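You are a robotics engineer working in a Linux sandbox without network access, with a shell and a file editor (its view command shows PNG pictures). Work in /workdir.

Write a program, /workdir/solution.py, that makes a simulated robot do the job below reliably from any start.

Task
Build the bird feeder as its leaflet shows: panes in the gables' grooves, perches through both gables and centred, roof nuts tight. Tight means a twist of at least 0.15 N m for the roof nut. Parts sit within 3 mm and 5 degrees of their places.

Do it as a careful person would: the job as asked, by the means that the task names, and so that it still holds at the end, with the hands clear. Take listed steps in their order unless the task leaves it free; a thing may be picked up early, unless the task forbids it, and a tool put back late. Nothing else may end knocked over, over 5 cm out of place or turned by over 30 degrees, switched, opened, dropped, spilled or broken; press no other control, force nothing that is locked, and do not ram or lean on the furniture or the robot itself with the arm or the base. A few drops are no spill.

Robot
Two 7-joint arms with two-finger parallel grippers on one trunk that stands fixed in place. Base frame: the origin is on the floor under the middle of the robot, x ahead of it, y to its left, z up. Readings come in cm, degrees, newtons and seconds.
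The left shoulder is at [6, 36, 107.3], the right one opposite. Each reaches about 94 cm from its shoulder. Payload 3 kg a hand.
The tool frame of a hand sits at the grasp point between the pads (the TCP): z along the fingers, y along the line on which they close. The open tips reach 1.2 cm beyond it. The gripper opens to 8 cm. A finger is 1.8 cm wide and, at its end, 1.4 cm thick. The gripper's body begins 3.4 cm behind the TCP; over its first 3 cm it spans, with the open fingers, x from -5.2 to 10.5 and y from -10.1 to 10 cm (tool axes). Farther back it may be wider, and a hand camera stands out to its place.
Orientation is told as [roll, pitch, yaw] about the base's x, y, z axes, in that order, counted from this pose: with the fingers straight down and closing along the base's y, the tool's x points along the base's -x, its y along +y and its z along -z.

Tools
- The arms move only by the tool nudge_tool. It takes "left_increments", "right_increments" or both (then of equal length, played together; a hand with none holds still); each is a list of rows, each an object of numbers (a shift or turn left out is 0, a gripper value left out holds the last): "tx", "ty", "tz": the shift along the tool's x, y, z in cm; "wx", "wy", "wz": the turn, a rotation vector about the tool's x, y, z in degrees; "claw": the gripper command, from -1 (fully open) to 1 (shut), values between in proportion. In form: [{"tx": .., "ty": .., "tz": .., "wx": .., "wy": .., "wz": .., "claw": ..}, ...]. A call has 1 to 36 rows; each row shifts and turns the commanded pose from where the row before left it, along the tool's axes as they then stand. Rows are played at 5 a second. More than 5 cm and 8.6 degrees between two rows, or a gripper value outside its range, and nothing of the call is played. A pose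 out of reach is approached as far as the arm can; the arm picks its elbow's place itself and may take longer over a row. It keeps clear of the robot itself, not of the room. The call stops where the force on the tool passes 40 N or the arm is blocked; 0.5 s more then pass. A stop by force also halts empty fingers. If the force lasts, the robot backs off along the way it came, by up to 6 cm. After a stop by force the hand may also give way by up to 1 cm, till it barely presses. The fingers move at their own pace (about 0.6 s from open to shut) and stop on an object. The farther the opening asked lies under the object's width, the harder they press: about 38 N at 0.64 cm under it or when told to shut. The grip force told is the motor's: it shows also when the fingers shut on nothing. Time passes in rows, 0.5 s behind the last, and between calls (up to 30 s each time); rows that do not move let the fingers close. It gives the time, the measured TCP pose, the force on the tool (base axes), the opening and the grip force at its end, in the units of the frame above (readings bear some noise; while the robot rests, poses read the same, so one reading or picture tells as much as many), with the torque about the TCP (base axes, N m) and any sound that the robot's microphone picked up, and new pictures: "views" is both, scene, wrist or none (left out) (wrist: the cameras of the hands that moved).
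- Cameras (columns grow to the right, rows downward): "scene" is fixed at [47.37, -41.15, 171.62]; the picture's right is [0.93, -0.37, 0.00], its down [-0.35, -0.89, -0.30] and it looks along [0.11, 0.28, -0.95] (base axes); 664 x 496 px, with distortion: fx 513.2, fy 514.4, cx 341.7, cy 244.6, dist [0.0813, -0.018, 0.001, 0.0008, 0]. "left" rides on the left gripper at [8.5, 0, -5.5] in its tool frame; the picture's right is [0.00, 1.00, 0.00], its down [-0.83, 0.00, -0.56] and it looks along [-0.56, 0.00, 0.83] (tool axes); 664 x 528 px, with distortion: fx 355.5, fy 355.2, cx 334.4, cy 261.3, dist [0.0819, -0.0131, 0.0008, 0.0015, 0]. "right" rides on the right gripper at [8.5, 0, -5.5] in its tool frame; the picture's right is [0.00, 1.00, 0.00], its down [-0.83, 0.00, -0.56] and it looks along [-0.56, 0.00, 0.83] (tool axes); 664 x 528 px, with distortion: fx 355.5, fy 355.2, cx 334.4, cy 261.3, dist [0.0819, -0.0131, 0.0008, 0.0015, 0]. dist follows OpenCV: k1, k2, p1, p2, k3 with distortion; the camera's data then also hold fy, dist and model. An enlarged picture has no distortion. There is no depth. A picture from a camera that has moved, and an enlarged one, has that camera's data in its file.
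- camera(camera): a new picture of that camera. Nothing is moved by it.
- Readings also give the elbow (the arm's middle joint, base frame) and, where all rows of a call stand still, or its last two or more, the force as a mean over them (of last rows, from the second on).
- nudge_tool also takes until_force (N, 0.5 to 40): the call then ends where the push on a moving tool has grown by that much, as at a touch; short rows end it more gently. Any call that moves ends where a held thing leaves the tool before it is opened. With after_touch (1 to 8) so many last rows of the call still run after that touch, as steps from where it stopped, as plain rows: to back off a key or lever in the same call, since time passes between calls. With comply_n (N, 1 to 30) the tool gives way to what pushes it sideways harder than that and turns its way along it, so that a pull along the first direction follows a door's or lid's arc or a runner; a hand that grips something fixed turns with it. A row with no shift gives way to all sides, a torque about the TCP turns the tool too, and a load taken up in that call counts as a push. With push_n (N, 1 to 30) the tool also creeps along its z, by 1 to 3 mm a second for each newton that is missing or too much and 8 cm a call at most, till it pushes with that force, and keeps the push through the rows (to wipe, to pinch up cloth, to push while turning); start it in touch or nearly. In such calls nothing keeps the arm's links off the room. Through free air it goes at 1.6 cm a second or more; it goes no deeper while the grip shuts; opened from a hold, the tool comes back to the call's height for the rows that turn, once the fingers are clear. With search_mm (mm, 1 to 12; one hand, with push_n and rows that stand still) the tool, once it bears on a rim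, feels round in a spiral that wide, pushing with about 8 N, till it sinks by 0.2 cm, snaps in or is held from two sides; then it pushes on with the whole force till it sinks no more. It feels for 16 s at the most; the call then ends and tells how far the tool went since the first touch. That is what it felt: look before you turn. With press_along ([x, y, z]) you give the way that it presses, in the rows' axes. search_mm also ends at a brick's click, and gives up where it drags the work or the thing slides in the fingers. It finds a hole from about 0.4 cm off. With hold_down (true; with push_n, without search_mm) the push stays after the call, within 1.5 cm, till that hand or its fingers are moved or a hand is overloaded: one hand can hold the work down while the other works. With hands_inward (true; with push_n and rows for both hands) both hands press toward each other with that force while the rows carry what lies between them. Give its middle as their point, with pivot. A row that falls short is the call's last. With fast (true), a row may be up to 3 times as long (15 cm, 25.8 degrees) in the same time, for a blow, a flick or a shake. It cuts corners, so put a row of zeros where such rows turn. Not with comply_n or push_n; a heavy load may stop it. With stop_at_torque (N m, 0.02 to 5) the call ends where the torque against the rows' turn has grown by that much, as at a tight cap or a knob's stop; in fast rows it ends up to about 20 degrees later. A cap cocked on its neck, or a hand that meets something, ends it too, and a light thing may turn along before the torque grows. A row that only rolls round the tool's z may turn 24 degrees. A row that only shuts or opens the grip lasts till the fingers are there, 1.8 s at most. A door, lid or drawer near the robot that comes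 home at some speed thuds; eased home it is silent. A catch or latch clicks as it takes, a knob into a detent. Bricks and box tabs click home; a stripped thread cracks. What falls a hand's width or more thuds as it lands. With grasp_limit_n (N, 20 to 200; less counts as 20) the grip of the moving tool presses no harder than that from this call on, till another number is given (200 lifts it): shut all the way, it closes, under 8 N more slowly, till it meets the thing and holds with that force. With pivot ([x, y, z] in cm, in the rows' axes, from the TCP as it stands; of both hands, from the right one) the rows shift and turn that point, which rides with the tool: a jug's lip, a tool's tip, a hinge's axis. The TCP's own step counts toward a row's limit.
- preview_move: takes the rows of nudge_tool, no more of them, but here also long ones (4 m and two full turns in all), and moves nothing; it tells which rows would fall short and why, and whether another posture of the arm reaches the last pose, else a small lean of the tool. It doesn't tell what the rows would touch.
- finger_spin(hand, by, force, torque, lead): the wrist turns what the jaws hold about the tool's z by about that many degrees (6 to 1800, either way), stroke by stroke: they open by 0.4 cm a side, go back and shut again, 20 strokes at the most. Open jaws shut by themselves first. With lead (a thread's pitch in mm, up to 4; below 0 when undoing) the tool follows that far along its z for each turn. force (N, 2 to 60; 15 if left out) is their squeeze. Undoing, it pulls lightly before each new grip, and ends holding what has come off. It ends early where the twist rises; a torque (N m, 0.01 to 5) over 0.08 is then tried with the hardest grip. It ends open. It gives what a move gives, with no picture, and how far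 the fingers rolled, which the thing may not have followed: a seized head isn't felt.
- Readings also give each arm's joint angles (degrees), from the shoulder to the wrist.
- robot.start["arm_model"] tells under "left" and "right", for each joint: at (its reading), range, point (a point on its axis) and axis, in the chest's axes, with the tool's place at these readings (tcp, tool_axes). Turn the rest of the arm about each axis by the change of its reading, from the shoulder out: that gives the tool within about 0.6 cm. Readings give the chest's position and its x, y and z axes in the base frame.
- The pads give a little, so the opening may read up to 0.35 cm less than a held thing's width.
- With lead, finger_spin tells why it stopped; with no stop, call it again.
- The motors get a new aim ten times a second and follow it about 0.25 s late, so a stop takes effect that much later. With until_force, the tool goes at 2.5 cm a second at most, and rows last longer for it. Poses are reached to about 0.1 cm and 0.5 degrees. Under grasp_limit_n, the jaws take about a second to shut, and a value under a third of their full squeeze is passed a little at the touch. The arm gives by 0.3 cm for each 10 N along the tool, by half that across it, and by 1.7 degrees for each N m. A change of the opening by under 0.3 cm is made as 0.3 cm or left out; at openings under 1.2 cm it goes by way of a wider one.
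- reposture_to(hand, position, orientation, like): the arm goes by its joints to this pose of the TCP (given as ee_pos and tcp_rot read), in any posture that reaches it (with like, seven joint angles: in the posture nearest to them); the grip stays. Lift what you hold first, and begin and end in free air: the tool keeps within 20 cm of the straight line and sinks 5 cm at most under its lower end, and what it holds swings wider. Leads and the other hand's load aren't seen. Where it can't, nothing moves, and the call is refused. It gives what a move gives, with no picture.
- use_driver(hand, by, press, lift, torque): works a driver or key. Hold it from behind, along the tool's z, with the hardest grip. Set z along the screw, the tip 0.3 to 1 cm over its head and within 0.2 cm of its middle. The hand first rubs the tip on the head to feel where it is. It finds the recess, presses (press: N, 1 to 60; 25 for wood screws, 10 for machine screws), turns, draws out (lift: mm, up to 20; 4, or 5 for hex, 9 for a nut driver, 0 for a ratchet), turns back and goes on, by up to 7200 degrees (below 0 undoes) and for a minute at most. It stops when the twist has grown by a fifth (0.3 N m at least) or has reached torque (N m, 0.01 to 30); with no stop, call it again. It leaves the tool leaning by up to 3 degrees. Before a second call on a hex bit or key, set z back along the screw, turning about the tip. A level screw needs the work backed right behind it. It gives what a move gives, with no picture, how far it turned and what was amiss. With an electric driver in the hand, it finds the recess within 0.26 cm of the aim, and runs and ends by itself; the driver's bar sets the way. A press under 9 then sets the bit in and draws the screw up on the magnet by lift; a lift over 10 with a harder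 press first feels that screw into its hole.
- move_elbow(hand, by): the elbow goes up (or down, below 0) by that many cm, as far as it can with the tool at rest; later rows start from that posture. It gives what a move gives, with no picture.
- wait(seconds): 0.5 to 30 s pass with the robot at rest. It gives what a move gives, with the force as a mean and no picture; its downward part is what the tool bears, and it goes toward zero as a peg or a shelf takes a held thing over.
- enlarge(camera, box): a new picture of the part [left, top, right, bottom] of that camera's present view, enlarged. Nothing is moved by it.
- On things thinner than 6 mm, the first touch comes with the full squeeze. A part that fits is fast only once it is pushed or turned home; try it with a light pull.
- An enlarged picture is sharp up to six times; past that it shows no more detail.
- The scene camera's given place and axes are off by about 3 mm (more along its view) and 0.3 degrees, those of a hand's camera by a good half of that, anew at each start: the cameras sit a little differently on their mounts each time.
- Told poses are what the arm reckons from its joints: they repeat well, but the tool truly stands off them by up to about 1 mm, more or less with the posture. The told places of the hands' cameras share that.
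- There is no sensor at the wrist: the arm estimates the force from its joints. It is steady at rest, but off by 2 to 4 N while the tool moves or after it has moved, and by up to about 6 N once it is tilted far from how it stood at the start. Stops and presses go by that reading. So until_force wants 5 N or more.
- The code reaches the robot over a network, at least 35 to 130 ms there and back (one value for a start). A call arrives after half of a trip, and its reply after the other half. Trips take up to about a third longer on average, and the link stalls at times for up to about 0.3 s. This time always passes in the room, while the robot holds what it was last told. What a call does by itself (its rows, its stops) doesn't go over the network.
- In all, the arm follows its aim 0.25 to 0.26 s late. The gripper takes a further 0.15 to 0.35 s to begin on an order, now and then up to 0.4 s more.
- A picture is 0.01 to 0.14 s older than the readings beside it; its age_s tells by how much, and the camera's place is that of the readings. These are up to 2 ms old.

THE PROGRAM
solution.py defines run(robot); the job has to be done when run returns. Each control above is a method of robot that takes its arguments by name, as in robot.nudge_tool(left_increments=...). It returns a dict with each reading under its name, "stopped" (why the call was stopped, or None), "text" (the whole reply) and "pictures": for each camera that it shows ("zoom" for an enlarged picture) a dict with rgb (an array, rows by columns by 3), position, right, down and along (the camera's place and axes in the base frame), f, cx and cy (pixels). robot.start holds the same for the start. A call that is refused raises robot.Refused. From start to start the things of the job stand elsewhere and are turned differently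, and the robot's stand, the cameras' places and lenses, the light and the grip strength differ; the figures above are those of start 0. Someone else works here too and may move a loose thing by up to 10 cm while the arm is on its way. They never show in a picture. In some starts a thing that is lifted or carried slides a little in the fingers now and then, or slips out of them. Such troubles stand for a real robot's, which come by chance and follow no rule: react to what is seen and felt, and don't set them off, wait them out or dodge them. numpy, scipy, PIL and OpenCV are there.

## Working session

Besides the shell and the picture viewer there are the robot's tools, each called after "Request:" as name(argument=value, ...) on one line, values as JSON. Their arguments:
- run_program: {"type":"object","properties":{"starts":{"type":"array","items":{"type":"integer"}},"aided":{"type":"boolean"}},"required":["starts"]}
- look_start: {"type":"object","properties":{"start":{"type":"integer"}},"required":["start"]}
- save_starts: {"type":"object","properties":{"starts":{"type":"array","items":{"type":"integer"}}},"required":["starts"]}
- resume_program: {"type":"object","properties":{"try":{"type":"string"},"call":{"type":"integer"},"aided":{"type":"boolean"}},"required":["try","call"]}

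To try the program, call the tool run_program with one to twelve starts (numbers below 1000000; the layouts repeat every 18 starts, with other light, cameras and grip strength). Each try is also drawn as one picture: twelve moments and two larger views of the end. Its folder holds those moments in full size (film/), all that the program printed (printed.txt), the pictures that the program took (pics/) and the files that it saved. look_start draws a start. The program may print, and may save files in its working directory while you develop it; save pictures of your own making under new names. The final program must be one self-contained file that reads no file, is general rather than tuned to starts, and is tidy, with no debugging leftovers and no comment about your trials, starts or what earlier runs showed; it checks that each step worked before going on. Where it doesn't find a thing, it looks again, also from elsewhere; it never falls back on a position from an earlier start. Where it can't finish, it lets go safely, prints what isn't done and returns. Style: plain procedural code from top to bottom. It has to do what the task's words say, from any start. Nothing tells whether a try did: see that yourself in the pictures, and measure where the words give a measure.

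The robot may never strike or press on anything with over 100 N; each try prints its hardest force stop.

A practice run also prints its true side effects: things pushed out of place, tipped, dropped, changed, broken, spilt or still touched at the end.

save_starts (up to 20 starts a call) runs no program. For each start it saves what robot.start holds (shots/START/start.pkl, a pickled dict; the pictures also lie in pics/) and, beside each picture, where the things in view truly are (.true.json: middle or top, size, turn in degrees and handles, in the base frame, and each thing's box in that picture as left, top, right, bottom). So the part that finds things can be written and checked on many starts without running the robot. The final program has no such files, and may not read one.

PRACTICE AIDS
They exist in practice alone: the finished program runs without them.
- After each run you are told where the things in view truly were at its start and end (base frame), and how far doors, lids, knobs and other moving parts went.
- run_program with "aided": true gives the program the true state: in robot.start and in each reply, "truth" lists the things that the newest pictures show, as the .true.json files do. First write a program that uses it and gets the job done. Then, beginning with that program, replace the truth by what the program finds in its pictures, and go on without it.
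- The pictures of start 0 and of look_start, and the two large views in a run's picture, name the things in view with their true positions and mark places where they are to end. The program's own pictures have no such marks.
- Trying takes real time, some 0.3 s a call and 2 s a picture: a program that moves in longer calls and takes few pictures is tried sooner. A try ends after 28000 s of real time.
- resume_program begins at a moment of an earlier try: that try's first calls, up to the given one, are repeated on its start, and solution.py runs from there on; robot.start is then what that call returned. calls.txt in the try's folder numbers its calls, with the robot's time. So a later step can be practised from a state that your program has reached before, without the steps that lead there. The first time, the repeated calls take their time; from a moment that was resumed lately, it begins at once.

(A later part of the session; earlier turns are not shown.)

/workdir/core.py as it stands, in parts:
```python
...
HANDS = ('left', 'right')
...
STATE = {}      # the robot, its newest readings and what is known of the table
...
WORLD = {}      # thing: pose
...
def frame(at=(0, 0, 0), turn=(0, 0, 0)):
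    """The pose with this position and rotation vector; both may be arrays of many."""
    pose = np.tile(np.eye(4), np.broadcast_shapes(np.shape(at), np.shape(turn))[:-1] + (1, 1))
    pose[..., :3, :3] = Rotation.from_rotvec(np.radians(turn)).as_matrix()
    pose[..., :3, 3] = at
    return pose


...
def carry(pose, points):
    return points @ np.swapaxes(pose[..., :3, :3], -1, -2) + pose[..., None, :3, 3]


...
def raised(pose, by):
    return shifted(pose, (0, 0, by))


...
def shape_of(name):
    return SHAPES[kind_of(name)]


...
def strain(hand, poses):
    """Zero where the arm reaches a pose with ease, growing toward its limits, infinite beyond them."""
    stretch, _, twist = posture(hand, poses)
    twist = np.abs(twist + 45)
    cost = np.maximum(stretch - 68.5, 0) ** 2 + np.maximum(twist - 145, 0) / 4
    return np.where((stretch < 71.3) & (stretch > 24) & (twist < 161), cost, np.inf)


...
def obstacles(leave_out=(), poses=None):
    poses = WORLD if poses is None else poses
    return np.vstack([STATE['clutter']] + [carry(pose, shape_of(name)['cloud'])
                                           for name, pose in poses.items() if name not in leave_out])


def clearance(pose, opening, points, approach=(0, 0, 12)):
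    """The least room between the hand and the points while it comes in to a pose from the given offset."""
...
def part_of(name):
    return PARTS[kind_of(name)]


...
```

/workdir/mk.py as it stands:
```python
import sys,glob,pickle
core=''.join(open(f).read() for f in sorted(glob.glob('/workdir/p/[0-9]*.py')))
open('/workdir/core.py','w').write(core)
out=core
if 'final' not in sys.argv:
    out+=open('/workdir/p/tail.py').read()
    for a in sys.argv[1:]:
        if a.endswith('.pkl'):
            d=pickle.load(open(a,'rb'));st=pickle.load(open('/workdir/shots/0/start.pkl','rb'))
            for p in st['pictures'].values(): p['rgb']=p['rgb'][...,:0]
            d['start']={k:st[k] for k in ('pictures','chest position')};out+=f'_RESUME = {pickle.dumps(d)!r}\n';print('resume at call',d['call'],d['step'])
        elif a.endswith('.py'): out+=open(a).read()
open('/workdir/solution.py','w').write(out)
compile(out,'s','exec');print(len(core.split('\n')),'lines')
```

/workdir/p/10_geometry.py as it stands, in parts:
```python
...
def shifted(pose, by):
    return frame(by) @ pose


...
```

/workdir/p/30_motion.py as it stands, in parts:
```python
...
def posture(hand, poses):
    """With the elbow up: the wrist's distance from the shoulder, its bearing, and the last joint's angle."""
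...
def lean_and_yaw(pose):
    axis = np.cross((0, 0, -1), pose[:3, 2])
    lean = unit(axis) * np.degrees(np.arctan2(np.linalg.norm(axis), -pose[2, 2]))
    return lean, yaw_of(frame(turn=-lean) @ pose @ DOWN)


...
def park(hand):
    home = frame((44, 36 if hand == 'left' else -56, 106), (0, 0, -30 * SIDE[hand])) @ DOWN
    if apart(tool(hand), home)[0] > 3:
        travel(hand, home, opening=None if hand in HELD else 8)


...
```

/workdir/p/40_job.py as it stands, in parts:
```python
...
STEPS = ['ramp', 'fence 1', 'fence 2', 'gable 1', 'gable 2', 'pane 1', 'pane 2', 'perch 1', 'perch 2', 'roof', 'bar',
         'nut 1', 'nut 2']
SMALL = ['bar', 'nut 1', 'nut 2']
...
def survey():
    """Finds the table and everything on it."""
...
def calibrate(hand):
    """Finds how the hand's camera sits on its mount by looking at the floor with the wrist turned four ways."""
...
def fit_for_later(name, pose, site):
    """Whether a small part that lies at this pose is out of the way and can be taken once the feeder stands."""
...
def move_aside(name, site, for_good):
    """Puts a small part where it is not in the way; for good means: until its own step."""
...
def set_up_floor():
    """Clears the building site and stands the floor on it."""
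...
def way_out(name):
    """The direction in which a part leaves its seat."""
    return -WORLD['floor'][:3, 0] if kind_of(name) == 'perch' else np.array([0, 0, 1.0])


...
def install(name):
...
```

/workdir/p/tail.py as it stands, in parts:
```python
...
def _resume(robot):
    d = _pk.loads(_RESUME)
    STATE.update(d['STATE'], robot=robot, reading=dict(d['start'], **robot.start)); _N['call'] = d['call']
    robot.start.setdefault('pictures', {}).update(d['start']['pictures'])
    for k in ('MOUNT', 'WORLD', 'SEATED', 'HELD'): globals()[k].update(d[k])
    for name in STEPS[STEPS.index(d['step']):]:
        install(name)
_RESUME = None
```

```bash
cd /workdir && cat p/40_job.py
```

```text
# ---------------------------------------------------------------- the parts, their grips and their seats

SLOT = 0.9      # height of the bottom of the floor's slots
ON_TABLE = (0.4, 0.4, 0.06, 0.1, 0.1, 2.5)
IN_HAND = (0.3, 0.04, 0.3, 0.3, 3, 0.3)


def grips(places, leans=(0,), flips=(0,)):
    """Tool poses in a part's frame from (x, z, cost) and leans about the closing line, each with its cost."""
    return [(frame(turn=(0, 0, flip)) @ frame((x, 0, z), (0, lean, 0)) @ DOWN, cost + abs(lean) / 5)
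            for x, z, cost in places for lean in leans for flip in flips]


def seats(places, yaws=(0, 180)):
    return [[frame(place, (0, 0, yaw)) for yaw in yaws] for place in places]


# width, opening: of the jaws on the part and on their way to it
# entry: how far before its seat a part first meets the feeder; short: how far before it the hand lets go
PARTS = {
    'floor': {'width': 0.6, 'opening': 3.0,
              'grips': [(frame((ROD_X, 0, 14.3), (0, 0, yaw)) @ frame(turn=(0, lean, 0)) @ DOWN, abs(lean) / 2 + (yaw % 180 == 0))
                        for yaw in (90, 270, 0, 180) for lean in (0, -15, 15)]},
    'ramp': {'width': 3.4, 'opening': 4.8, 'entry': ROD_TOP - 2, 'short': 6.2,
             'grips': grips([(-1.45, 1.4, 0), (-1.45, 1.65, 1)]), 'seats': seats([(0, 0, 2)])},
    'fence': {'width': 0.6, 'opening': 2.2, 'entry': 2 - SLOT, 'short': 0,
              'grips': grips([(0, 3.8, 0), (0, 2.8, -1)]) + grips([(0, 3.0, 2)], (-20, 20)),
              'seats': seats([(0, 4.6, SLOT), (0, -4.6, SLOT)])},
    'gable': {'width': 1.2, 'opening': 3.0, 'entry': 2 - SLOT, 'short': 0,
              'grips': grips([(-3.9, 9.2, 0)], (0, -10, -20, -30), (0, 180)) + grips([(3.9, 9.2, 1)], (0, 10, 20, 30, 40), (0, 180)),
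              'seats': seats([(6.8, 0, SLOT)], (90,)) + seats([(-6.8, 0, SLOT)], (-90,))},
    'pane': {'width': 0.3, 'opening': 2.0, 'entry': 7.6, 'short': 0,
             'grips': grips([(0, 6.4, 0)], (0, -10, 10, 20)), 'seats': seats([(0, 2.6, SLOT + 3.5), (0, -2.6, SLOT + 3.5)])},
    'perch': {'width': 0.9, 'opening': 2.4, 'entry': 16.9, 'short': 1.7, 'grips': grips([(8.0, 0, 0)]),
              'seats': [[frame((0, 6.4 * s, SLOT + 2.9), (-12 * s, 0, 0)) @ HALF_TURN] for s in (1, -1)]},
    'roof': {'width': 1.8, 'opening': 3.4, 'entry': 3.8, 'short': 0, 'grips': grips([(0, 5.3, 0)]), 'seats': seats([(0, 0, 9.63)])},
    'bar': {'width': 1.6, 'opening': 3.2, 'entry': 1.75, 'short': 0, 'grips': grips([(0, 1.38, 0)]), 'seats': seats([(0, 0, 14.85)])},
    'nut': {'width': 2.2, 'opening': 3.8, 'entry': 0, 'short': 0, 'grips': grips([(0, 1.9, 0)]),
            'seats': seats([(ROD_X, 0, ROD_TOP), (-ROD_X, 0, ROD_TOP)], (45, 225))},
}
STEPS = ['ramp', 'fence 1', 'fence 2', 'gable 1', 'gable 2', 'pane 1', 'pane 2', 'perch 1', 'perch 2', 'roof', 'bar',
         'nut 1', 'nut 2']
SMALL = ['bar', 'nut 1', 'nut 2']


def part_of(name):
    return PARTS[kind_of(name)]


def feeder():
    return ['floor'] + list(SEATED)


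def finished_feeder(site):
    """The poses of all parts of a feeder that stands at this site."""
    places = {f'{kind} {i}': seat[0] for kind, part in PARTS.items() for i, seat in enumerate(part.get('seats', ()), 7)}
    return {'floor 7': site, **{name: site @ seat for name, seat in places.items()}}


# ---------------------------------------------------------------- finding

def in_rack():
    return {'rack': frame(), **{name: frame((x, 0, 0.6), (0, 0, 90)) for name, x in RACK_SLOTS.items()}}


def on_rest():
    return {'rest': frame(), 'perch 1': frame((0, 2.1, 1.61)), 'perch 2': frame((0, -2.1, 1.61))}


def overview(places):
    """Pictures of the table from high above, one for each (hand, x, y)."""
    pictures = []
    for hand, x, y in places:
        if abs(reading(OTHER[hand], 'ee_pos')[1] - y) < 38:
            park(OTHER[hand])
        travel(hand, frame((x, y, 114), (0, 12, 0)) @ DOWN, opening=8)
        pictures.append(snapshot(hand))
        pictures[-1]['hue'] = hue_map(pictures[-1])
    return pictures


def find(group, pictures):
    """Looks for a group of things in the pictures and notes their poses; tells whether it is there."""
    for name in group:
        WORLD.pop(name, None)
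    best, result = 0, None
    for colour, pose in likely_poses(group, pictures):
        start = {**WORLD, **{name: pose @ place for name, place in group.items()}}
        poses, found, _ = fit(pictures, [(list(group), pose, (0.5, 0.5, 0.03, 0.05, 0.05, 3))], start)
        share = np.mean(list(found.values()))
        if share > 0.52 and share * (0.5 + colour) > best:
            best, result = share * (0.5 + colour), poses
    WORLD.update(result or {})
    return result is not None


OVERVIEWS = [[('left', 60, 8), ('right', 60, -36)], [('right', 64, -16)], [('left', 52, -4), ('right', 66, -46)]]


def survey():
    """Finds the table and everything on it."""
    missing = [in_rack(), {'roof': frame()}, {'floor': frame()}, on_rest(), {'ramp': frame()}, {'bar': frame()},
               {'nut 1': frame()}, {'nut 2': frame()}]
    STATE['clutter'] = np.array([(x, y, 91) for x in range(46, 92, 2) for y in range(-70, 30, 2)])
    first = overview(OVERVIEWS[0])
    map_table(first)
    missing = [group for group in missing if not find(group, first)]
    for places in OVERVIEWS[1:]:
        if missing:
            pictures = overview(places)
            missing = [group for group in missing if not find(group, pictures)]
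    if missing:
        raise Trouble('not found: ' + ', '.join(name for group in missing for name in group))
    map_clutter(first)


def refine(hand, names, spread=ON_TABLE):
    """Corrects the pose of a group of things from a new picture; tells whether it is still there."""
    poses, found, _ = fit([snapshot(hand, corners_of(names), (0.02, 0.04))], [(names, WORLD[names[0]], spread)])
    if found[names[0]] > 0.5:
        WORLD.update(poses)
    return found[names[0]] > 0.5


def calibrate(hand):
    """Finds how the hand's camera sits on its mount by looking at the floor with the wrist turned four ways."""
    park(OTHER[hand])
    centre, pictures = WORLD['floor'][:3, 3], []
    bearing = posture(hand, raised(WORLD['floor'], 20) @ DOWN)[1]
    for twist, aside in ((85, 3), (-5, -3), (-95, 3), (-185, -3)):
        pose = frame(centre + (0, 0, 20.5), (0, 0, bearing + SIDE[hand] * twist)) @ frame((-2, aside, 0)) @ DOWN
        travel(hand, within_reach(hand, pose), opening=8)
        pictures.append(dict(snapshot(hand, corners_of(['floor'])), station=hand))
    poses, found, offsets = fit(pictures, [(feeder(), WORLD['floor'], (0.5, 0.5, 0.04, 0.08, 0.08, 3))])
    if found['floor'] < 0.6:
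        raise Trouble('the floor is not where it was put')
    WORLD.update(poses)
    MOUNT[hand] = offsets[hand]


# ---------------------------------------------------------------- planning

def plan(name, goals, part_grips=None, approach=(0, 0, 12), short=0):
    """The best way to take a thing to one of the goal poses, or None if there is none."""
    part = part_of(name)
    turns = {'gable': (0,), 'nut': range(0, 360, 20)}.get(kind_of(name), (0, 180))
    options = []
    for grip, cost in part_grips or part['grips']:
        starts = [(WORLD[name] @ frame(turn=(0, 0, turn)) @ frame(turn=(tilt, 0, 0)) @ grip, cost + 2 * abs(tilt))
                  for turn in turns for tilt in ((0,) if name == 'floor' else (0, -2.5, 2.5, -5, 5))]
        ends = np.array([shifted(goal, short * unit(np.array(approach))) @ grip for goal in goals])
        for hand in HANDS:
            there = strain(hand, np.array([pose for pose, _ in starts])) + [cost for _, cost in starts]
            back = strain(hand, ends) + strain(hand, shifted(ends, approach) if approach[2] == 0 else ends)
            options += [(there[i] + back[j] + abs(starts[i][0][1, 3] - 36 * SIDE[hand]) / 40, hand, starts[i][0], ends[j], grip, j)
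                        for i in np.nonzero(there < np.inf)[0] for j in np.nonzero(back < np.inf)[0]]
    options.sort(key=lambda option: option[0])
    here, elsewhere, rooms, best = obstacles(), obstacles([name]), {}, None
    for cost, hand, start, end, grip, index in options:
        if best and cost >= best['cost']:
            break
        for pose, points, offset in ((start, here, (0, 0, 12)), (end, elsewhere, approach)):
            if pose.tobytes() not in rooms:
                rooms[pose.tobytes()] = clearance(pose, part['opening'], points, offset)
            cost += 6 * max(0.7 - rooms[pose.tobytes()], 0) if rooms[pose.tobytes()] > 0.12 else np.inf
        if cost < (best['cost'] if best else np.inf):
            best = {'cost': cost, 'hand': hand, 'grip': grip, 'take': inv(WORLD[name]) @ start, 'goal': index}
    return best


def rim_distance(points):
    return lookup(STATE['rim'], ((points[..., :2] - GRID[0, 0, :2]) / CELL)[..., ::-1])


def room_map(points):
    """For each cell of the table the distance to the nearest of the points, seen from above."""
    free = np.ones(GRID.shape[:2], np.uint8)
    cells = np.clip(np.rint((points[:, :2] - GRID[0, 0, :2]) / CELL).astype(int), 0, np.array(free.shape) - 1)
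    free[tuple(cells.T)] = 0
    return cv2.distanceTransform(cv2.erode(free, np.ones((2, 2))), cv2.DIST_L2, 5) * CELL


def least(room, poses, points):
    """The least value of a map of the table under the points, for each of many poses."""
    return lookup(room, ((carry(poses, points)[..., :2] - GRID[0, 0, :2]) / CELL)[..., ::-1]).min(axis=-1)


def patch(x0, x1, y0, y1, z=0.0):
    return np.array([(x, y, z) for x in np.linspace(x0, x1, int(x1 - x0) + 2) for y in np.linspace(y0, y1, int(y1 - y0) + 2)])


def choose_site():
    """Where to build: pointing at the robot, so that the perches go in from the front, and in both arms' reach."""
    cells = GRID[::2, ::2][STATE['rim'][::2, ::2] > 8]
    sites = np.concatenate([frame(cells, (0, 0, yaw)) for yaw in (0, -8, 8, -16, 16)])
    sites = sites[least(STATE['rim'], sites, patch(-8.5, 8.5, -5.7, 5.7)) > 1.2]
    fixed = room_map(obstacles(['floor', 'ramp'] + SMALL))
    room = np.minimum(least(fixed, sites, patch(-9.5, 9.5, -7.5, 7.5)), least(fixed, sites, patch(-28, -9, -8, 8)) + 2)
    cost = np.where(room > 0.7, np.maximum(4 - room, 0) ** 2, np.inf) + np.abs(np.degrees(sites[:, 1, 0])) / 6
    for hand in HANDS:
        for place in ((6.8, 3.9 * SIDE[hand], 10), (0, -4.6 * SIDE[hand], 5), (4.4, 0, 18)):
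            cost += np.maximum(posture(hand, sites @ frame(place) @ DOWN)[0] - 67.5, 0) ** 2
    for name in SMALL + ['ramp']:
        blocks = least(room_map(carry(WORLD[name], shape_of(name)['cloud'])), sites, patch(-8.5, 8.5, -5.7, 5.7)) < 1.2
        cost += blocks * (6 if name == 'ramp' else 1)
    if not np.isfinite(cost).any():
        raise Trouble('there is no room to build')
    return sites[np.argmin(cost)]


def fit_for_later(name, pose, site):
    """Whether a small part that lies at this pose is out of the way and can be taken once the feeder stands."""
    local = carry(inv(site) @ pose, shape_of(name)['cloud'])
    if np.any((np.abs(local[:, 1]) < 9) & (local[:, 0] < 11) & ((local[:, 0] > -11) | (local[:, 2] > 2.2))):
        return False
    later = {other: place for other, place in WORLD.items() if other in SMALL + ['rack', 'rest'] and other != name}
    points = obstacles(poses={**later, **finished_feeder(site)})
    takes = [pose @ frame(turn=(0, 0, turn)) @ part_of(name)['grips'][0][0] for turn in range(0, 360, 180 if name == 'bar' else 30)]
    return any(min(strain(hand, take) for hand in HANDS) < 4 and clearance(take, part_of(name)['opening'], points) > 0.9
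               for take in takes)


def free_spots(name, site):
    """Free places for a small part outside the floor's site, the roomiest near by first."""
    cells = GRID[::2, ::2][STATE['rim'][::2, ::2] > 1.5]
    yaws = (0,) if kind_of(name) == 'nut' else (0, 45, 90, 135)
    spots = np.concatenate([frame(cells, (0, 0, yaw)) for yaw in yaws])
    size = np.abs(shape_of(name)['corners']).max(axis=0)
    points = np.vstack([obstacles([name]), carry(site, patch(-9.5, 9.5, -7.5, 7.5))])
    room = np.minimum(least(room_map(points), spots, patch(-size[0], size[0], -size[1], size[1])),
                      least(STATE['rim'], spots, patch(-size[0], size[0], -size[1], size[1])))
    cost = np.maximum(3.5 - room, 0) ** 2 + np.linalg.norm(spots[:, :3, 3] - site[:3, 3], axis=1) / 12
    return spots[[i for i in np.argsort(cost) if room[i] > 1.0]]


# ---------------------------------------------------------------- taking and putting down

def holding(hand):
    return abs(reading(hand, 'finger_gap') - part_of(HELD[hand][0])['width']) < (0.25 if HELD[hand][0][:4] != 'pane' else 0.17)


def take(name, choice):
    """Looks at the thing from close above, grips it and lifts it a little."""
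    hand, part = choice['hand'], part_of(name)
    park(OTHER[hand])
    travel(hand, within_reach(hand, raised(WORLD[name] @ choice['take'], 7)), opening=part['opening'])
    if not refine(hand, feeder() if name == 'floor' else [name]):
        raise Trouble(f'the {kind_of(name)} is not where it was')
    goal = WORLD[name] @ choice['take']
    if glide(hand, raised(goal, 2.4)) or play(hand, list(frame(np.outer(np.linspace(2.2, 0, 9), (0, 0, 1))) @ goal), until_force=9):
        glide(hand, raised(goal, 7))
        raise Trouble(f'the hand met something on its way to the {kind_of(name)}')
    settle(hand, goal, tolerance=0.08)
    set_opening(hand, 0)
    HELD[hand] = name, inv(choice['grip'])
    glide(hand, within_reach(hand, raised(tool(hand), 3)), 0.6)
    if not holding(hand):
        del HELD[hand]
        raise Trouble(f'the {kind_of(name)} is not in the hand')


def let_go(hand, opening):
    set_opening(hand, opening)
    HELD.pop(hand, None)


def put_down(hand, pose):
    """Sets what the hand holds down on the table and withdraws."""
    name, grip = HELD[hand]
    goal = pose @ inv(grip)
    travel(hand, raised(goal, 2))
    play(hand, list(frame(np.outer(np.arange(1.8, -0.15, -0.15), (0, 0, 1))) @ goal), until_force=7)
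    let_go(hand, part_of(name)['opening'])
    WORLD[name] = pose
    glide(hand, within_reach(hand, raised(goal, 7)))
    if not refine(hand, [name]):
        raise Trouble(f'the {kind_of(name)} is not where it was put')


def move_aside(name, site, for_good):
    """Puts a small part where it is not in the way; for good means: until its own step."""
    leaning = part_of(name)['grips'] + grips([(0, 1.9, 1)], (-15, 15)) * (kind_of(name) == 'nut')
    spots = free_spots(name, site)
    for lasting in (True, False)[name == 'ramp':2 - for_good]:
        tried = []
        for spot in spots:
            if len(tried) < 150 and all(max(apart(spot, other)) > 1.9 for other in tried):
                tried.append(spot)
                goals = [spot @ frame(turn=(0, 0, turn)) for turn in range(0, 360, 45 if kind_of(name) == 'nut' else 180)]
                choice = (not lasting or fit_for_later(name, spot, site)) and plan(name, goals, leaning)
                if choice:
                    take(name, choice)
                    return put_down(choice['hand'], goals[choice['goal']])
    raise Trouble(f'there is no place for the {kind_of(name)}')


def set_up_floor():
    """Clears the building site and stands the floor on it."""
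    site = choose_site()
    for name in SMALL + ['ramp']:
        if least(room_map(carry(WORLD[name], shape_of(name)['cloud'])), site, patch(-8.5, 8.5, -5.7, 5.7)) < 1.2:
            move_aside(name, site, False)
    choice = plan('floor', [site, site @ HALF_TURN])
    if not choice:
        raise Trouble('the floor is out of reach')
    take('floor', choice)
    put_down(choice['hand'], site @ HALF_TURN if choice['goal'] else site)
    if WORLD['floor'][0, 0] < 0:
        WORLD['floor'] = WORLD['floor'] @ HALF_TURN


# ---------------------------------------------------------------- assembling

def side_view(hand, names, second=False):
    """A picture of the things by a hand that stands off to its own side of the feeder."""
    points = corners_of(names)
    bearing, elevation = (120, 55) if second else (95, 30)
    pose = viewpoint((points.min(axis=0) + points.max(axis=0)) / 2, SIDE[hand] * bearing, elevation, 48 if second else 42)
    if apart(tool(hand), pose)[0] > 4:
        travel(hand, pose, opening=8)
    return snapshot(hand, points)


def measure(hand):
    """Measures the held part and the feeder against each other."""
    name = HELD[hand][0]
    pictures = [snapshot(hand, corners_of([name] + feeder()), (0.02, 0.04)), side_view(OTHER[hand], [name] + feeder())]
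    if kind_of(name) in ('perch', 'roof'):
        pictures.append(side_view(OTHER[hand], [name] + feeder(), second=True))
    poses, found, _ = fit(pictures, [([name], tool(hand), IN_HAND), (feeder(), WORLD['floor'], ON_TABLE)])
    if min(found[name], found['floor']) < 0.45:
        raise Trouble(f'the {kind_of(name)} and the feeder are not where they should be')
    WORLD.update(poses)
    HELD[hand] = name, inv(tool(hand)) @ poses[name]


def way_out(name):
    """The direction in which a part leaves its seat."""
    return -WORLD['floor'][:3, 0] if kind_of(name) == 'perch' else np.array([0, 0, 1.0])


def before_seat(hand, seat, distance):
    """The tool's pose that holds its part at this distance before the seat."""
    name, grip = HELD[hand]
    return shifted(WORLD['floor'] @ seat, distance * way_out(name)) @ inv(grip)


def line_up(hand, seat):
    name = HELD[hand][0]
    hover = part_of(name)['entry'] + 0.7
    travel(hand, before_seat(hand, seat, hover + 0.5))
    for _ in range(3):
        measure(hand)
        distance, angle = apart(tool(hand), before_seat(hand, seat, hover + 0.5))
        if distance < 0.3 and angle < 1.5:
            break
        settle(hand, before_seat(hand, seat, hover + 0.5), 0.4 * way_out(name))
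    settle(hand, before_seat(hand, seat, hover - 0.3), 0.4 * way_out(name))


def slide_home(hand, seat):
    """Slides the part in until it bears; gives the distance that is left."""
    name = HELD[hand][0]
    entry, short = part_of(name)['entry'], part_of(name)['short']
    left, distances = entry + 0.4, []
    end = short or -0.25
    while left > end:
        left = max(left - (0.15 if left > entry - 0.6 or left < end + 0.9 else 0.45), end)
        distances.append(left)
    play(hand, [before_seat(hand, seat, d) for d in distances], until_force=8)
    return (tool(hand)[:3, 3] - before_seat(hand, seat, short)[:3, 3]) @ way_out(name)


def check_seat(name, seat, hand):
    """How far the part lies off its seat, in the seat's axes, as the hand's camera sees it from the side."""
    WORLD[name] = WORLD['floor'] @ seat
    poses, found, _ = fit([side_view(hand, [name] + feeder())],
                          [([name], WORLD[name], (0.3, 0.1, 0.3, 1, 1, 0.5)), (feeder(), WORLD['floor'], ON_TABLE)])
    if min(found[name], found['floor']) < 0.4:
        raise Trouble(f'the {kind_of(name)} is not seen in its seat')
    WORLD.update(poses)
    return inv(poses['floor'] @ seat) @ poses[name]


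def centre_perch(hand, seat, behind):
    """Pushes the end of a perch that lies in both gables with the shut fingertips."""
    push = WORLD['floor'] @ seat @ frame((10.4, 0, 0.62)) @ DOWN
    glide(hand, shifted(push, (behind + 0.6) * way_out('perch')), 0.8)
    set_opening(hand, 0)
    play(hand, [shifted(push, d * way_out('perch')) for d in np.linspace(behind + 0.4, 0, 12)] + [push], until_force=9)
    glide(hand, shifted(push, 3 * way_out('perch')), 0.8)


def install(name):
    part = part_of(name)
    free = [seat for variants in part['seats'] for seat in variants
            if all(apart(seat, other)[0] > 2 or kind_of(taken) != kind_of(name) for taken, other in SEATED.items())]
    choice = plan(name, [WORLD['floor'] @ seat for seat in free], approach=way_out(name) * max(part['entry'], 12), short=part['short'])
    if not choice:
        raise Trouble(f'the {kind_of(name)} cannot be reached')
    hand, seat = choice['hand'], free[choice['goal']]
    take(name, choice)
    for _ in range(3):
        line_up(hand, seat)
        if slide_home(hand, seat) < 0.3:
            break
        glide(hand, before_seat(hand, seat, part['entry'] + 1.2), 0.8)
    else:
        raise Trouble(f'the {kind_of(name)} does not go in')
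    if kind_of(name) == 'nut':
        screw_on(hand, seat)
    let_go(hand, part['opening'])
    if kind_of(name) == 'perch':
        centre_perch(hand, seat, part['short'])
    else:
        glide(hand, within_reach(hand, raised(tool(hand), max(TABLE + 21 - reading(hand, 'ee_pos')[2], 4))), 1.5)
    check_seat(name, seat, OTHER[hand])
    SEATED[name] = seat
    WORLD[name] = WORLD['floor'] @ seat


def screw_on(hand, seat):
    call('finger_spin', hand=hand, by=720, force=15, lead=1.0)


def run(robot):
    STATE.update(robot=robot, reading=dict(robot.start))
    survey()
    set_up_floor()
    for hand in HANDS:
        calibrate(hand)
    for name in STEPS:
        install(name)
        if name == 'ramp':
            for small in SMALL:
                if not fit_for_later(small, WORLD[small], WORLD['floor']):
                    move_aside(small, WORLD['floor'], True)
    for hand in HANDS:
        park(hand)
```

Request:
run_program(starts=[19])

```text
start 19: the program ran to its end; ended at 137 s after 53 calls; force stops 0; side effects: none; picture: runs/010_start19/film.png
truly, at the start (base frame, cm): feeder floor middle [68.6, -11.9, 82.3], turned 175.0 degrees; gable middle [72.0, 7.4, 80.6], turned -13.0 degrees; seed fence middle [53.7, 11.6, 76.2], turned -103.0 degrees; window pane middle [62.2, 9.7, 78.1], turned -103.0 degrees; perch middle [54.4, -39.1, 75.6], turned -92.0 degrees; gable middle [77.8, 6.1, 80.6], turned -13.0 degrees; seed fence middle [57.8, 10.7, 76.2], turned -103.0 degrees; window pane middle [66.7, 8.6, 78.1], turned -103.0 degrees; perch middle [58.6, -39.3, 75.6], turned -92.0 degrees; seed ramp middle [63.9, -35.1, 75.0], turned -90.0 degrees; roof middle [75.4, -36.7, 76.6], turned -87.0 degrees; hanger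 bar middle [53.7, -11.2, 76.0], turned -109.0 degrees; roof nut middle [76.7, -21.2, 74.9], turned 7.0 degrees; roof nut middle [49.9, -39.2, 74.9], turned -13.0 degrees; board rack middle [65.8, 8.8, 75.5], turned -103.0 degrees; dowel rest middle [56.5, -39.2, 74.8], turned -92.0 degrees
truly, at the end (base frame, cm): feeder floor middle [58.1, -14.2, 82.3], turned -180.0 degrees; gable middle [72.0, 7.4, 80.6], turned -13.0 degrees; seed fence middle [53.7, 11.6, 76.2], turned -103.0 degrees; window pane middle [62.2, 9.7, 78.1], turned -103.0 degrees; perch middle [54.4, -39.1, 75.6], turned -92.0 degrees; gable middle [77.8, 6.1, 80.6], turned -13.0 degrees; seed fence middle [57.8, 10.7, 76.2], turned -103.0 degrees; window pane middle [66.7, 8.6, 78.1], turned -103.0 degrees; perch middle [58.6, -39.3, 75.6], turned -92.0 degrees; seed ramp middle [63.9, -35.1, 75.0], turned -90.0 degrees; roof middle [75.4, -36.7, 76.6], turned -87.0 degrees; hanger bar middle [65.0, -48.9, 76.0], turned 90.0 degrees; roof nut middle [76.7, -21.2, 74.9], turned 7.0 degrees; roof nut middle [49.9, -39.2, 74.9], turned -13.0 degrees; board rack middle [65.8, 8.8, 75.5], turned -103.0 degrees; dowel rest middle [56.5, -39.2, 74.8], turned -92.0 degrees
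[4s c4] survey rack:(65.8,8.7,-13) roof:(75.4,-37.0,93) floor:(68.6,-11.9,175) rest:(56.5,-39.4,-92) ramp:(64.0,-35.1,-90) bar:(53.8,-11.3,-109) nut 1:(50.1,-39.2,-0) nut 2:(76.6,-21.3,25)
[4s c4] site [ 58. -14.  74.] [0. 0. 0.]
[4s c4] take bar right cost 13.9 grip [0.   0.   1.38] lean/yaw [-2. -5. -0.] 71.0 stretch/q7 [ 45.3 -31.4]
[30s c7]   fit1 bar q1.00 d[-0.14 -0.09  0.02] [-0.    0.02 -0.26] sway 0.14/0.13
[43s c14]   took bar gap 1.52 20.8
[59s c20]   fit2 bar q0.98 d[-0.02  0.07  0.02] [ 0.   -0.02 -0.48] sway 0.15/0.14
[59s c20]   put [ 65. -49.  74.] [ -0.  -0. -90.]
[59s c20] take floor right cost 0.6 grip [ 4.4  0.  14.3] lean/yaw [-0. -0. -0.] 85.0 stretch/q7 [ 62.3 -65.7]
[68s c23]   fit3 floor q0.99 d[ 0.03 -0.09  0.02] [-0.03  0.03 -0.04] sway 0.14/0.20
[81s c30]   took floor gap 0.59 20.8
[89s c35]   fit4 floor q0.97 d[ 0.06 -0.11  0.02] [ 0.03 -0.04 -0.05] sway 0.13/0.19
[89s c35]   put [ 58. -14.  74.] [0. 0. 0.]
[111s c44]   fit5 floor q0.96 d[ 0.06 -0.07 -0.01] [-0.02 -0.12  0.15] sway 0.18/0.26
[111s c44] mount left [ 0.01  0.09 -0.16] [-0.16  0.16 -0.13]
[137s c53]   fit6 floor q0.95 d[0.   0.02 0.01] [-0.03  0.02 -0.09] sway 0.15/0.18
[137s c53] mount right [-0.04 -0.1   0.1 ] [ 0.13  0.1  -0.07]
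[137s c53] == install ramp
Traceback (most recent call last):
  File "solution.py", line 1247, in run
    _run(robot) if not _RESUME else _resume(robot)
    ~~~~^^^^^^^
  File "solution.py", line 1179, in run
    install(name)
    ~~~~~~~^^^^^^
  File "solution.py", line 1199, in g
    r = f(*a, **k)
  File "solution.py", line 1146, in install
    raise Trouble(f'the {kind_of(name)} cannot be reached')
<run_path>.Trouble: the ramp cannot be reached

cpu 23 end [137s c53]
```

```bash
cd /workdir && ls runs/010_start19 && cat > off.py <<'EOF'
# offline helper: load a state checkpoint into core
import pickle, numpy as np, importlib, core
from core import *
np.set_printoptions(precision=2, suppress=True, linewidth=200)
def load(path):
    d=pickle.load(open(path,'rb')); st=pickle.load(open('/workdir/shots/0/start.pkl','rb'))
    STATE.clear();STATE.update(d['STATE'],reading=st)
    for k in ('MOUNT','WORLD','SEATED','HELD'):
        getattr(core,k).clear(); getattr(core,k).update(d[k])
    return d
EOF
cat > t1.py <<'EOF'
from off import *
load('runs/010_start19/state_ramp.pkl')
name='ramp';part=part_of(name)
for grip,c in part['grips']:
  for turn in (0,180):
    p=WORLD[name]@frame(turn=(0,0,turn))@grip
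    print(turn,[strain(h,p) for h in HANDS],clearance(p,part['opening'],obstacles()),{n:round(float(clearance(p,part['opening'],carry(WORLD[n],shape_of(n)['cloud']))),2) for n in WORLD}, clearance(p,part['opening'],STATE['clutter']))
  for s in part['seats'][0]:
    e=raised(WORLD['floor']@s,6.2)@grip
    print('end',[strain(h,e) for h in HANDS],clearance(e,part['opening'],obstacles([name]),(0,0,14.5)))
EOF
python t1.py
```

```text
calls.txt
film
film.png
fit001.jpg
fit001.pkl
fit002.jpg
fit002.pkl
fit003.jpg
fit003.pkl
fit004.jpg
fit004.pkl
fit005.jpg
fit005.pkl
fit006.jpg
fit006.pkl
pics
printed.txt
solution.py
state_ramp.pkl
0 [array(inf), array(0.)] -0.014329262701606282 {'rack': 3.0, 'fence 1': 3.0, 'fence 2': 3.0, 'pane 1': 3.0, 'pane 2': 3.0, 'gable 1': 3.0, 'gable 2': 3.0, 'roof': 0.2, 'floor': 3.0, 'rest': -0.01, 'perch 1': 0.27, 'perch 2': 2.77, 'ramp': 0.7, 'bar': 3.0, 'nut 1': 3.0, 'nut 2': 3.0} 3.0
180 [array(inf), array(0.)] 0.20203393473829 {'rack': 3.0, 'fence 1': 3.0, 'fence 2': 3.0, 'pane 1': 3.0, 'pane 2': 3.0, 'gable 1': 3.0, 'gable 2': 3.0, 'roof': 0.2, 'floor': 3.0, 'rest': 1.34, 'perch 1': 0.37, 'perch 2': 2.77, 'ramp': 0.7, 'bar': 2.39, 'nut 1': 3.0, 'nut 2': 3.0} 3.0
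end [array(0.), array(0.)] -0.2546990209236739
end [array(0.), array(0.)] -0.22530097907633717
0 [array(inf), array(0.)] -0.014329262701606282 {'rack': 3.0, 'fence 1': 3.0, 'fence 2': 3.0, 'pane 1': 3.0, 'pane 2': 3.0, 'gable 1': 3.0, 'gable 2': 3.0, 'roof': 0.41, 'floor': 3.0, 'rest': -0.01, 'perch 1': 0.52, 'perch 2': 3.0, 'ramp': 0.7, 'bar': 3.0, 'nut 1': 3.0, 'nut 2': 3.0} 3.0
180 [array(inf), array(0.)] 0.45176148364647295 {'rack': 3.0, 'fence 1': 3.0, 'fence 2': 3.0, 'pane 1': 3.0, 'pane 2': 3.0, 'gable 1': 3.0, 'gable 2': 3.0, 'roof': 0.45, 'floor': 3.0, 'rest': 1.34, 'perch 1': 0.61, 'perch 2': 3.0, 'ramp': 0.7, 'bar': 2.64, 'nut 1': 3.0, 'nut 2': 3.0} 3.0
end [array(0.), array(0.)] -0.020018079640530928
end [array(0.), array(0.)] -0.020018079640530928
```

View /workdir/runs/010_start19/film.png

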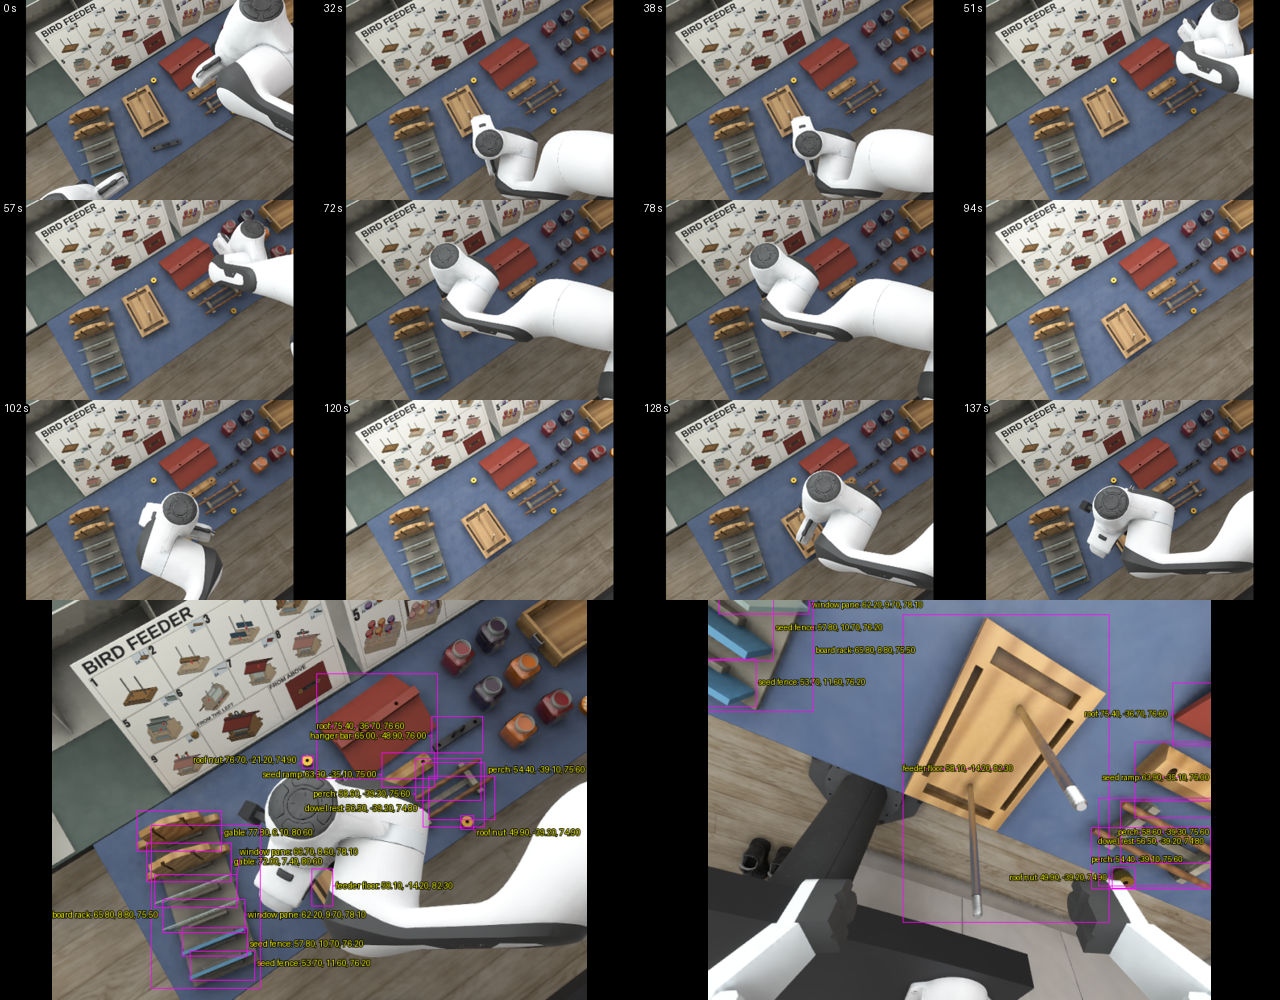

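```bash
cd /workdir && sed -i "s/'short': 6.2,/'short': 6.8,/" p/40_job.py && python - <<'EOF'
import re
s=open('p/tail.py').read()
s=s.replace("""    for name in STEPS[STEPS.index(d['step']):]:
        install(name)
""","""    assemble(STEPS[STEPS.index(d['step']):])
""")
open('p/tail.py','w').write(s)
s=open('p/40_job.py').read()
s=s.replace('''def run(robot):
    STATE.update(robot=robot, reading=dict(robot.start))
    survey()
    set_up_floor()
    for hand in HANDS:
        calibrate(hand)
    for name in STEPS:
        install(name)
        if name == 'ramp':
            for small in SMALL:
                if not fit_for_later(small, WORLD[small], WORLD['floor']):
                    move_aside(small, WORLD['floor'], True)
    for hand in HANDS:
        park(hand)''','''def assemble(steps):
    for name in steps:
        install(name)
        if name == 'ramp':
            for small in SMALL:
                if not fit_for_later(small, WORLD[small], WORLD['floor']):
                    move_aside(small, WORLD['floor'], True)
    for hand in HANDS:
        park(hand)


def run(robot):
    STATE.update(robot=robot, reading=dict(robot.start))
    survey()
    set_up_floor()
    for hand in HANDS:
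        calibrate(hand)
    assemble(STEPS)''')
open('p/40_job.py','w').write(s)
EOF
python mk.py runs/010_start19/state_ramp.pkl; tail -3 runs/010_start19/calls.txt
```

```text
resume at call 53 ramp
1190 lines
51 132.8 s enlarge
52 137.0 s nudge_tool
53 137.1 s enlarge
```

Request:
resume_program(try="010_start19", call=53)

```text
start 19: the program ran to its end; ended at 177 s after 17 calls; force stops 0; side effects: none; picture: runs/011_start19/film.png
truly, at the start (base frame, cm): feeder floor middle [68.6, -11.9, 82.3], turned 175.0 degrees; gable middle [72.0, 7.4, 80.6], turned -13.0 degrees; seed fence middle [53.7, 11.6, 76.2], turned -103.0 degrees; window pane middle [62.2, 9.7, 78.1], turned -103.0 degrees; perch middle [54.4, -39.1, 75.6], turned -92.0 degrees; gable middle [77.8, 6.1, 80.6], turned -13.0 degrees; seed fence middle [57.8, 10.7, 76.2], turned -103.0 degrees; window pane middle [66.7, 8.6, 78.1], turned -103.0 degrees; perch middle [58.6, -39.3, 75.6], turned -92.0 degrees; seed ramp middle [63.9, -35.1, 75.0], turned -90.0 degrees; roof middle [75.4, -36.7, 76.6], turned -87.0 degrees; hanger bar middle [53.7, -11.2, 76.0], turned -109.0 degrees; roof nut middle [76.7, -21.2, 74.9], turned 7.0 degrees; roof nut middle [49.9, -39.2, 74.9], turned -13.0 degrees; board rack middle [65.8, 8.8, 75.5], turned -103.0 degrees; dowel rest middle [56.5, -39.2, 74.8], turned -92.0 degrees
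truly, at the end (base frame, cm): feeder floor middle [58.1, -14.2, 82.3], turned -180.0 degrees; gable middle [72.0, 7.4, 80.6], turned -13.0 degrees; seed fence middle [53.7, 11.6, 76.2], turned -103.0 degrees; window pane middle [62.2, 9.7, 78.1], turned -103.0 degrees; perch middle [54.4, -39.1, 75.6], turned -92.0 degrees; gable middle [77.8, 6.1, 80.6], turned -13.0 degrees; seed fence middle [57.8, 10.7, 76.2], turned -103.0 degrees; window pane middle [66.7, 8.6, 78.1], turned -103.0 degrees; perch middle [58.6, -39.3, 75.6], turned -92.0 degrees; seed ramp middle [58.0, -14.3, 77.0], turned 0.0 degrees; roof middle [75.4, -36.7, 76.6], turned -87.0 degrees; hanger bar middle [65.0, -48.9, 76.0], turned 90.0 degrees; roof nut middle [76.7, -21.2, 74.9], turned 7.0 degrees; roof nut middle [49.9, -39.2, 74.9], turned -13.0 degrees; board rack middle [65.8, 8.8, 75.5], turned -103.0 degrees; dowel rest middle [56.5, -39.2, 74.8], turned -92.0 degrees
[137s c53] == install ramp
[137s c53] take ramp right cost 4.6 grip [-1.45  0.    1.65] lean/yaw [-0. -0. -0.] 90.0 stretch/q7 [ 50.3 -90.5]
[143s c55]   fit1 ramp q1.00 d[-0.07  0.01  0.02] [-0.    0.02  0.14] sway 0.00/0.01
[154s c61]   took ramp gap 3.31 21.0
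[164s c65]   fit2 ramp q0.95 d[-0.01 -0.05 -0.04] [ 0.07  0.17 -0.15] | floor q0.97 d[-0.02 -0.01 -0.03] [0.03 0.06 0.03] sway 0.01/0.02 0.02/0.07
[173s c67]   slid: left 0.00 F [-1.5, 0.3, 0.5] off [0.01 0.03 6.8 ] q7 -133.5 pred -158
[177s c70]   fit3 ramp q0.96 d[-0.03  0.01  0.04] [-0.24 -0.09 -0.03] | floor q0.96 d[ 0.04  0.01 -0.01] [-0.02  0.01  0.07] sway 0.02/0.03
[177s c70]   seat ramp [0.02 0.02 0.05] [-0.26 -0.08 -0.1 ]
[177s c70] == install fence 1
Traceback (most recent call last):
  File "solution.py", line 1251, in run
    _run(robot) if not _RESUME else _resume(robot)
                                    ~~~~~~~^^^^^^^
  File "solution.py", line 1260, in _resume
    assemble(STEPS[STEPS.index(d['step']):])
    ~~~~~~~~^^^^^^^^^^^^^^^^^^^^^^^^^^^^^^^^
  File "solution.py", line 1174, in assemble
    install(name)
    ~~~~~~~^^^^^^
  File "solution.py", line 1203, in g
    r = f(*a, **k)
  File "solution.py", line 1146, in install
    raise Trouble(f'the {kind_of(name)} cannot be reached')
<run_path>.Trouble: the fence cannot be reached

cpu 3 end [177s c70]
```

```bash
cd /workdir && cat > t1.py <<'EOF'
from off import *
import sys
load(sys.argv[1])
name=sys.argv[2];part=part_of(name)
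def who(p,ap,leave=()):
    r={n:round(float(clearance(p,part['opening'],carry(WORLD[n],shape_of(n)['cloud']),ap)),2) for n in WORLD if n not in leave}
    r['clutter']=round(float(clearance(p,part['opening'],STATE['clutter'],ap)),2)
    return {k:v for k,v in r.items() if v<0.8}
for grip,c in part['grips']:
  print('grip',grip[:3,3],lean_and_yaw(grip))
  for turn in ((0,) if 'gable' in name else (0,180)):
    p=WORLD[name]@frame(turn=(0,0,turn))@grip
    print('  take',turn,[np.round(posture(h,p),0)[[0,2]] for h in HANDS],who(p,(0,0,12)))
  for v in part['seats']:
   for s in v:
    e=shifted(WORLD['floor']@s,part['short']*way_out(name))@grip
    print('  end',[np.round(posture(h,e),0)[[0,2]] for h in HANDS],who(e,way_out(name)*max(12,part['entry']),[name]))
EOF
python t1.py runs/011_start19/state_fence1.pkl 'fence 1'
```

```text
grip [0.  0.  3.8] (array([ 0., -0.,  0.]), np.float64(0.0))
  take 0 [array([ 46., 104.]), array([ 59., -32.])] {'pane 1': 0.2}
  take 180 [array([ 46., -76.]), array([  59., -212.])] {'pane 1': 0.2}
  end [array([61., 41.]), array([50., 27.])] {'floor': -0.18, 'ramp': 0.5}
  end [array([  61., -139.]), array([  50., -153.])] {'floor': -0.18, 'ramp': 0.5}
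  end [array([67., 47.]), array([47., 18.])] {'floor': -0.18, 'ramp': 0.6}
  end [array([  67., -133.]), array([  47., -162.])] {'floor': -0.18, 'ramp': 0.6}
grip [0.  0.  2.8] (array([ 0., -0.,  0.]), np.float64(0.0))
  take 0 [array([ 46., 104.]), array([ 59., -32.])] {'rack': 0.7, 'pane 1': -0.3}
  take 180 [array([ 46., -76.]), array([  59., -212.])] {'rack': 0.7, 'pane 1': -0.3}
  end [array([61., 41.]), array([50., 27.])] {'floor': -0.18, 'ramp': 0.35}
  end [array([  61., -139.]), array([  50., -153.])] {'floor': -0.18, 'ramp': 0.35}
  end [array([67., 47.]), array([47., 18.])] {'floor': -0.18, 'ramp': 0.35}
  end [array([  67., -133.]), array([  47., -162.])] {'floor': -0.18, 'ramp': 0.35}
grip [0. 0. 3.] (array([  0., -20.,   0.]), np.float64(0.0))
  take 0 [array([  49., -225.]), array([ 55., -68.])] {'rack': 0.62, 'fence 2': 0.63, 'pane 1': -0.76}
  take 180 [array([  46., -122.]), array([  66., -204.])] {'rack': 0.52, 'fence 2': 0.65, 'pane 1': -0.58}
  end [array([57., 74.]), array([ 52., 111.])] {'floor': -2.91, 'ramp': 0.35}
  end [array([  67., -148.]), array([  57., -162.])] {'floor': -2.94, 'ramp': 0.35}
  end [array([64., 71.]), array([  54., -210.])] {'floor': -2.91, 'ramp': 0.35}
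  end [array([  73., -140.]), array([  54., -168.])] {'floor': -2.94, 'ramp': 0.35}
grip [0. 0. 3.] (array([ 0., 20.,  0.]), np.float64(0.0))
  take 0 [array([46., 58.]), array([ 66., -24.])] {'rack': 0.52, 'fence 2': 0.65, 'pane 1': -0.58}
  take 180 [array([ 49., -45.]), array([ 55., 112.])] {'rack': 0.62, 'fence 2': 0.63, 'pane 1': -0.76}
  end [array([67., 32.]), array([57., 18.])] {'floor': -2.94, 'ramp': 0.35}
  end [array([  57., -106.]), array([ 52., -69.])] {'floor': -2.91, 'ramp': 0.35}
  end [array([73., 40.]), array([54., 12.])] {'floor': -2.94, 'ramp': 0.35}
  end [array([  64., -109.]), array([ 54., -30.])] {'floor': -2.91, 'ramp': 0.35}
```

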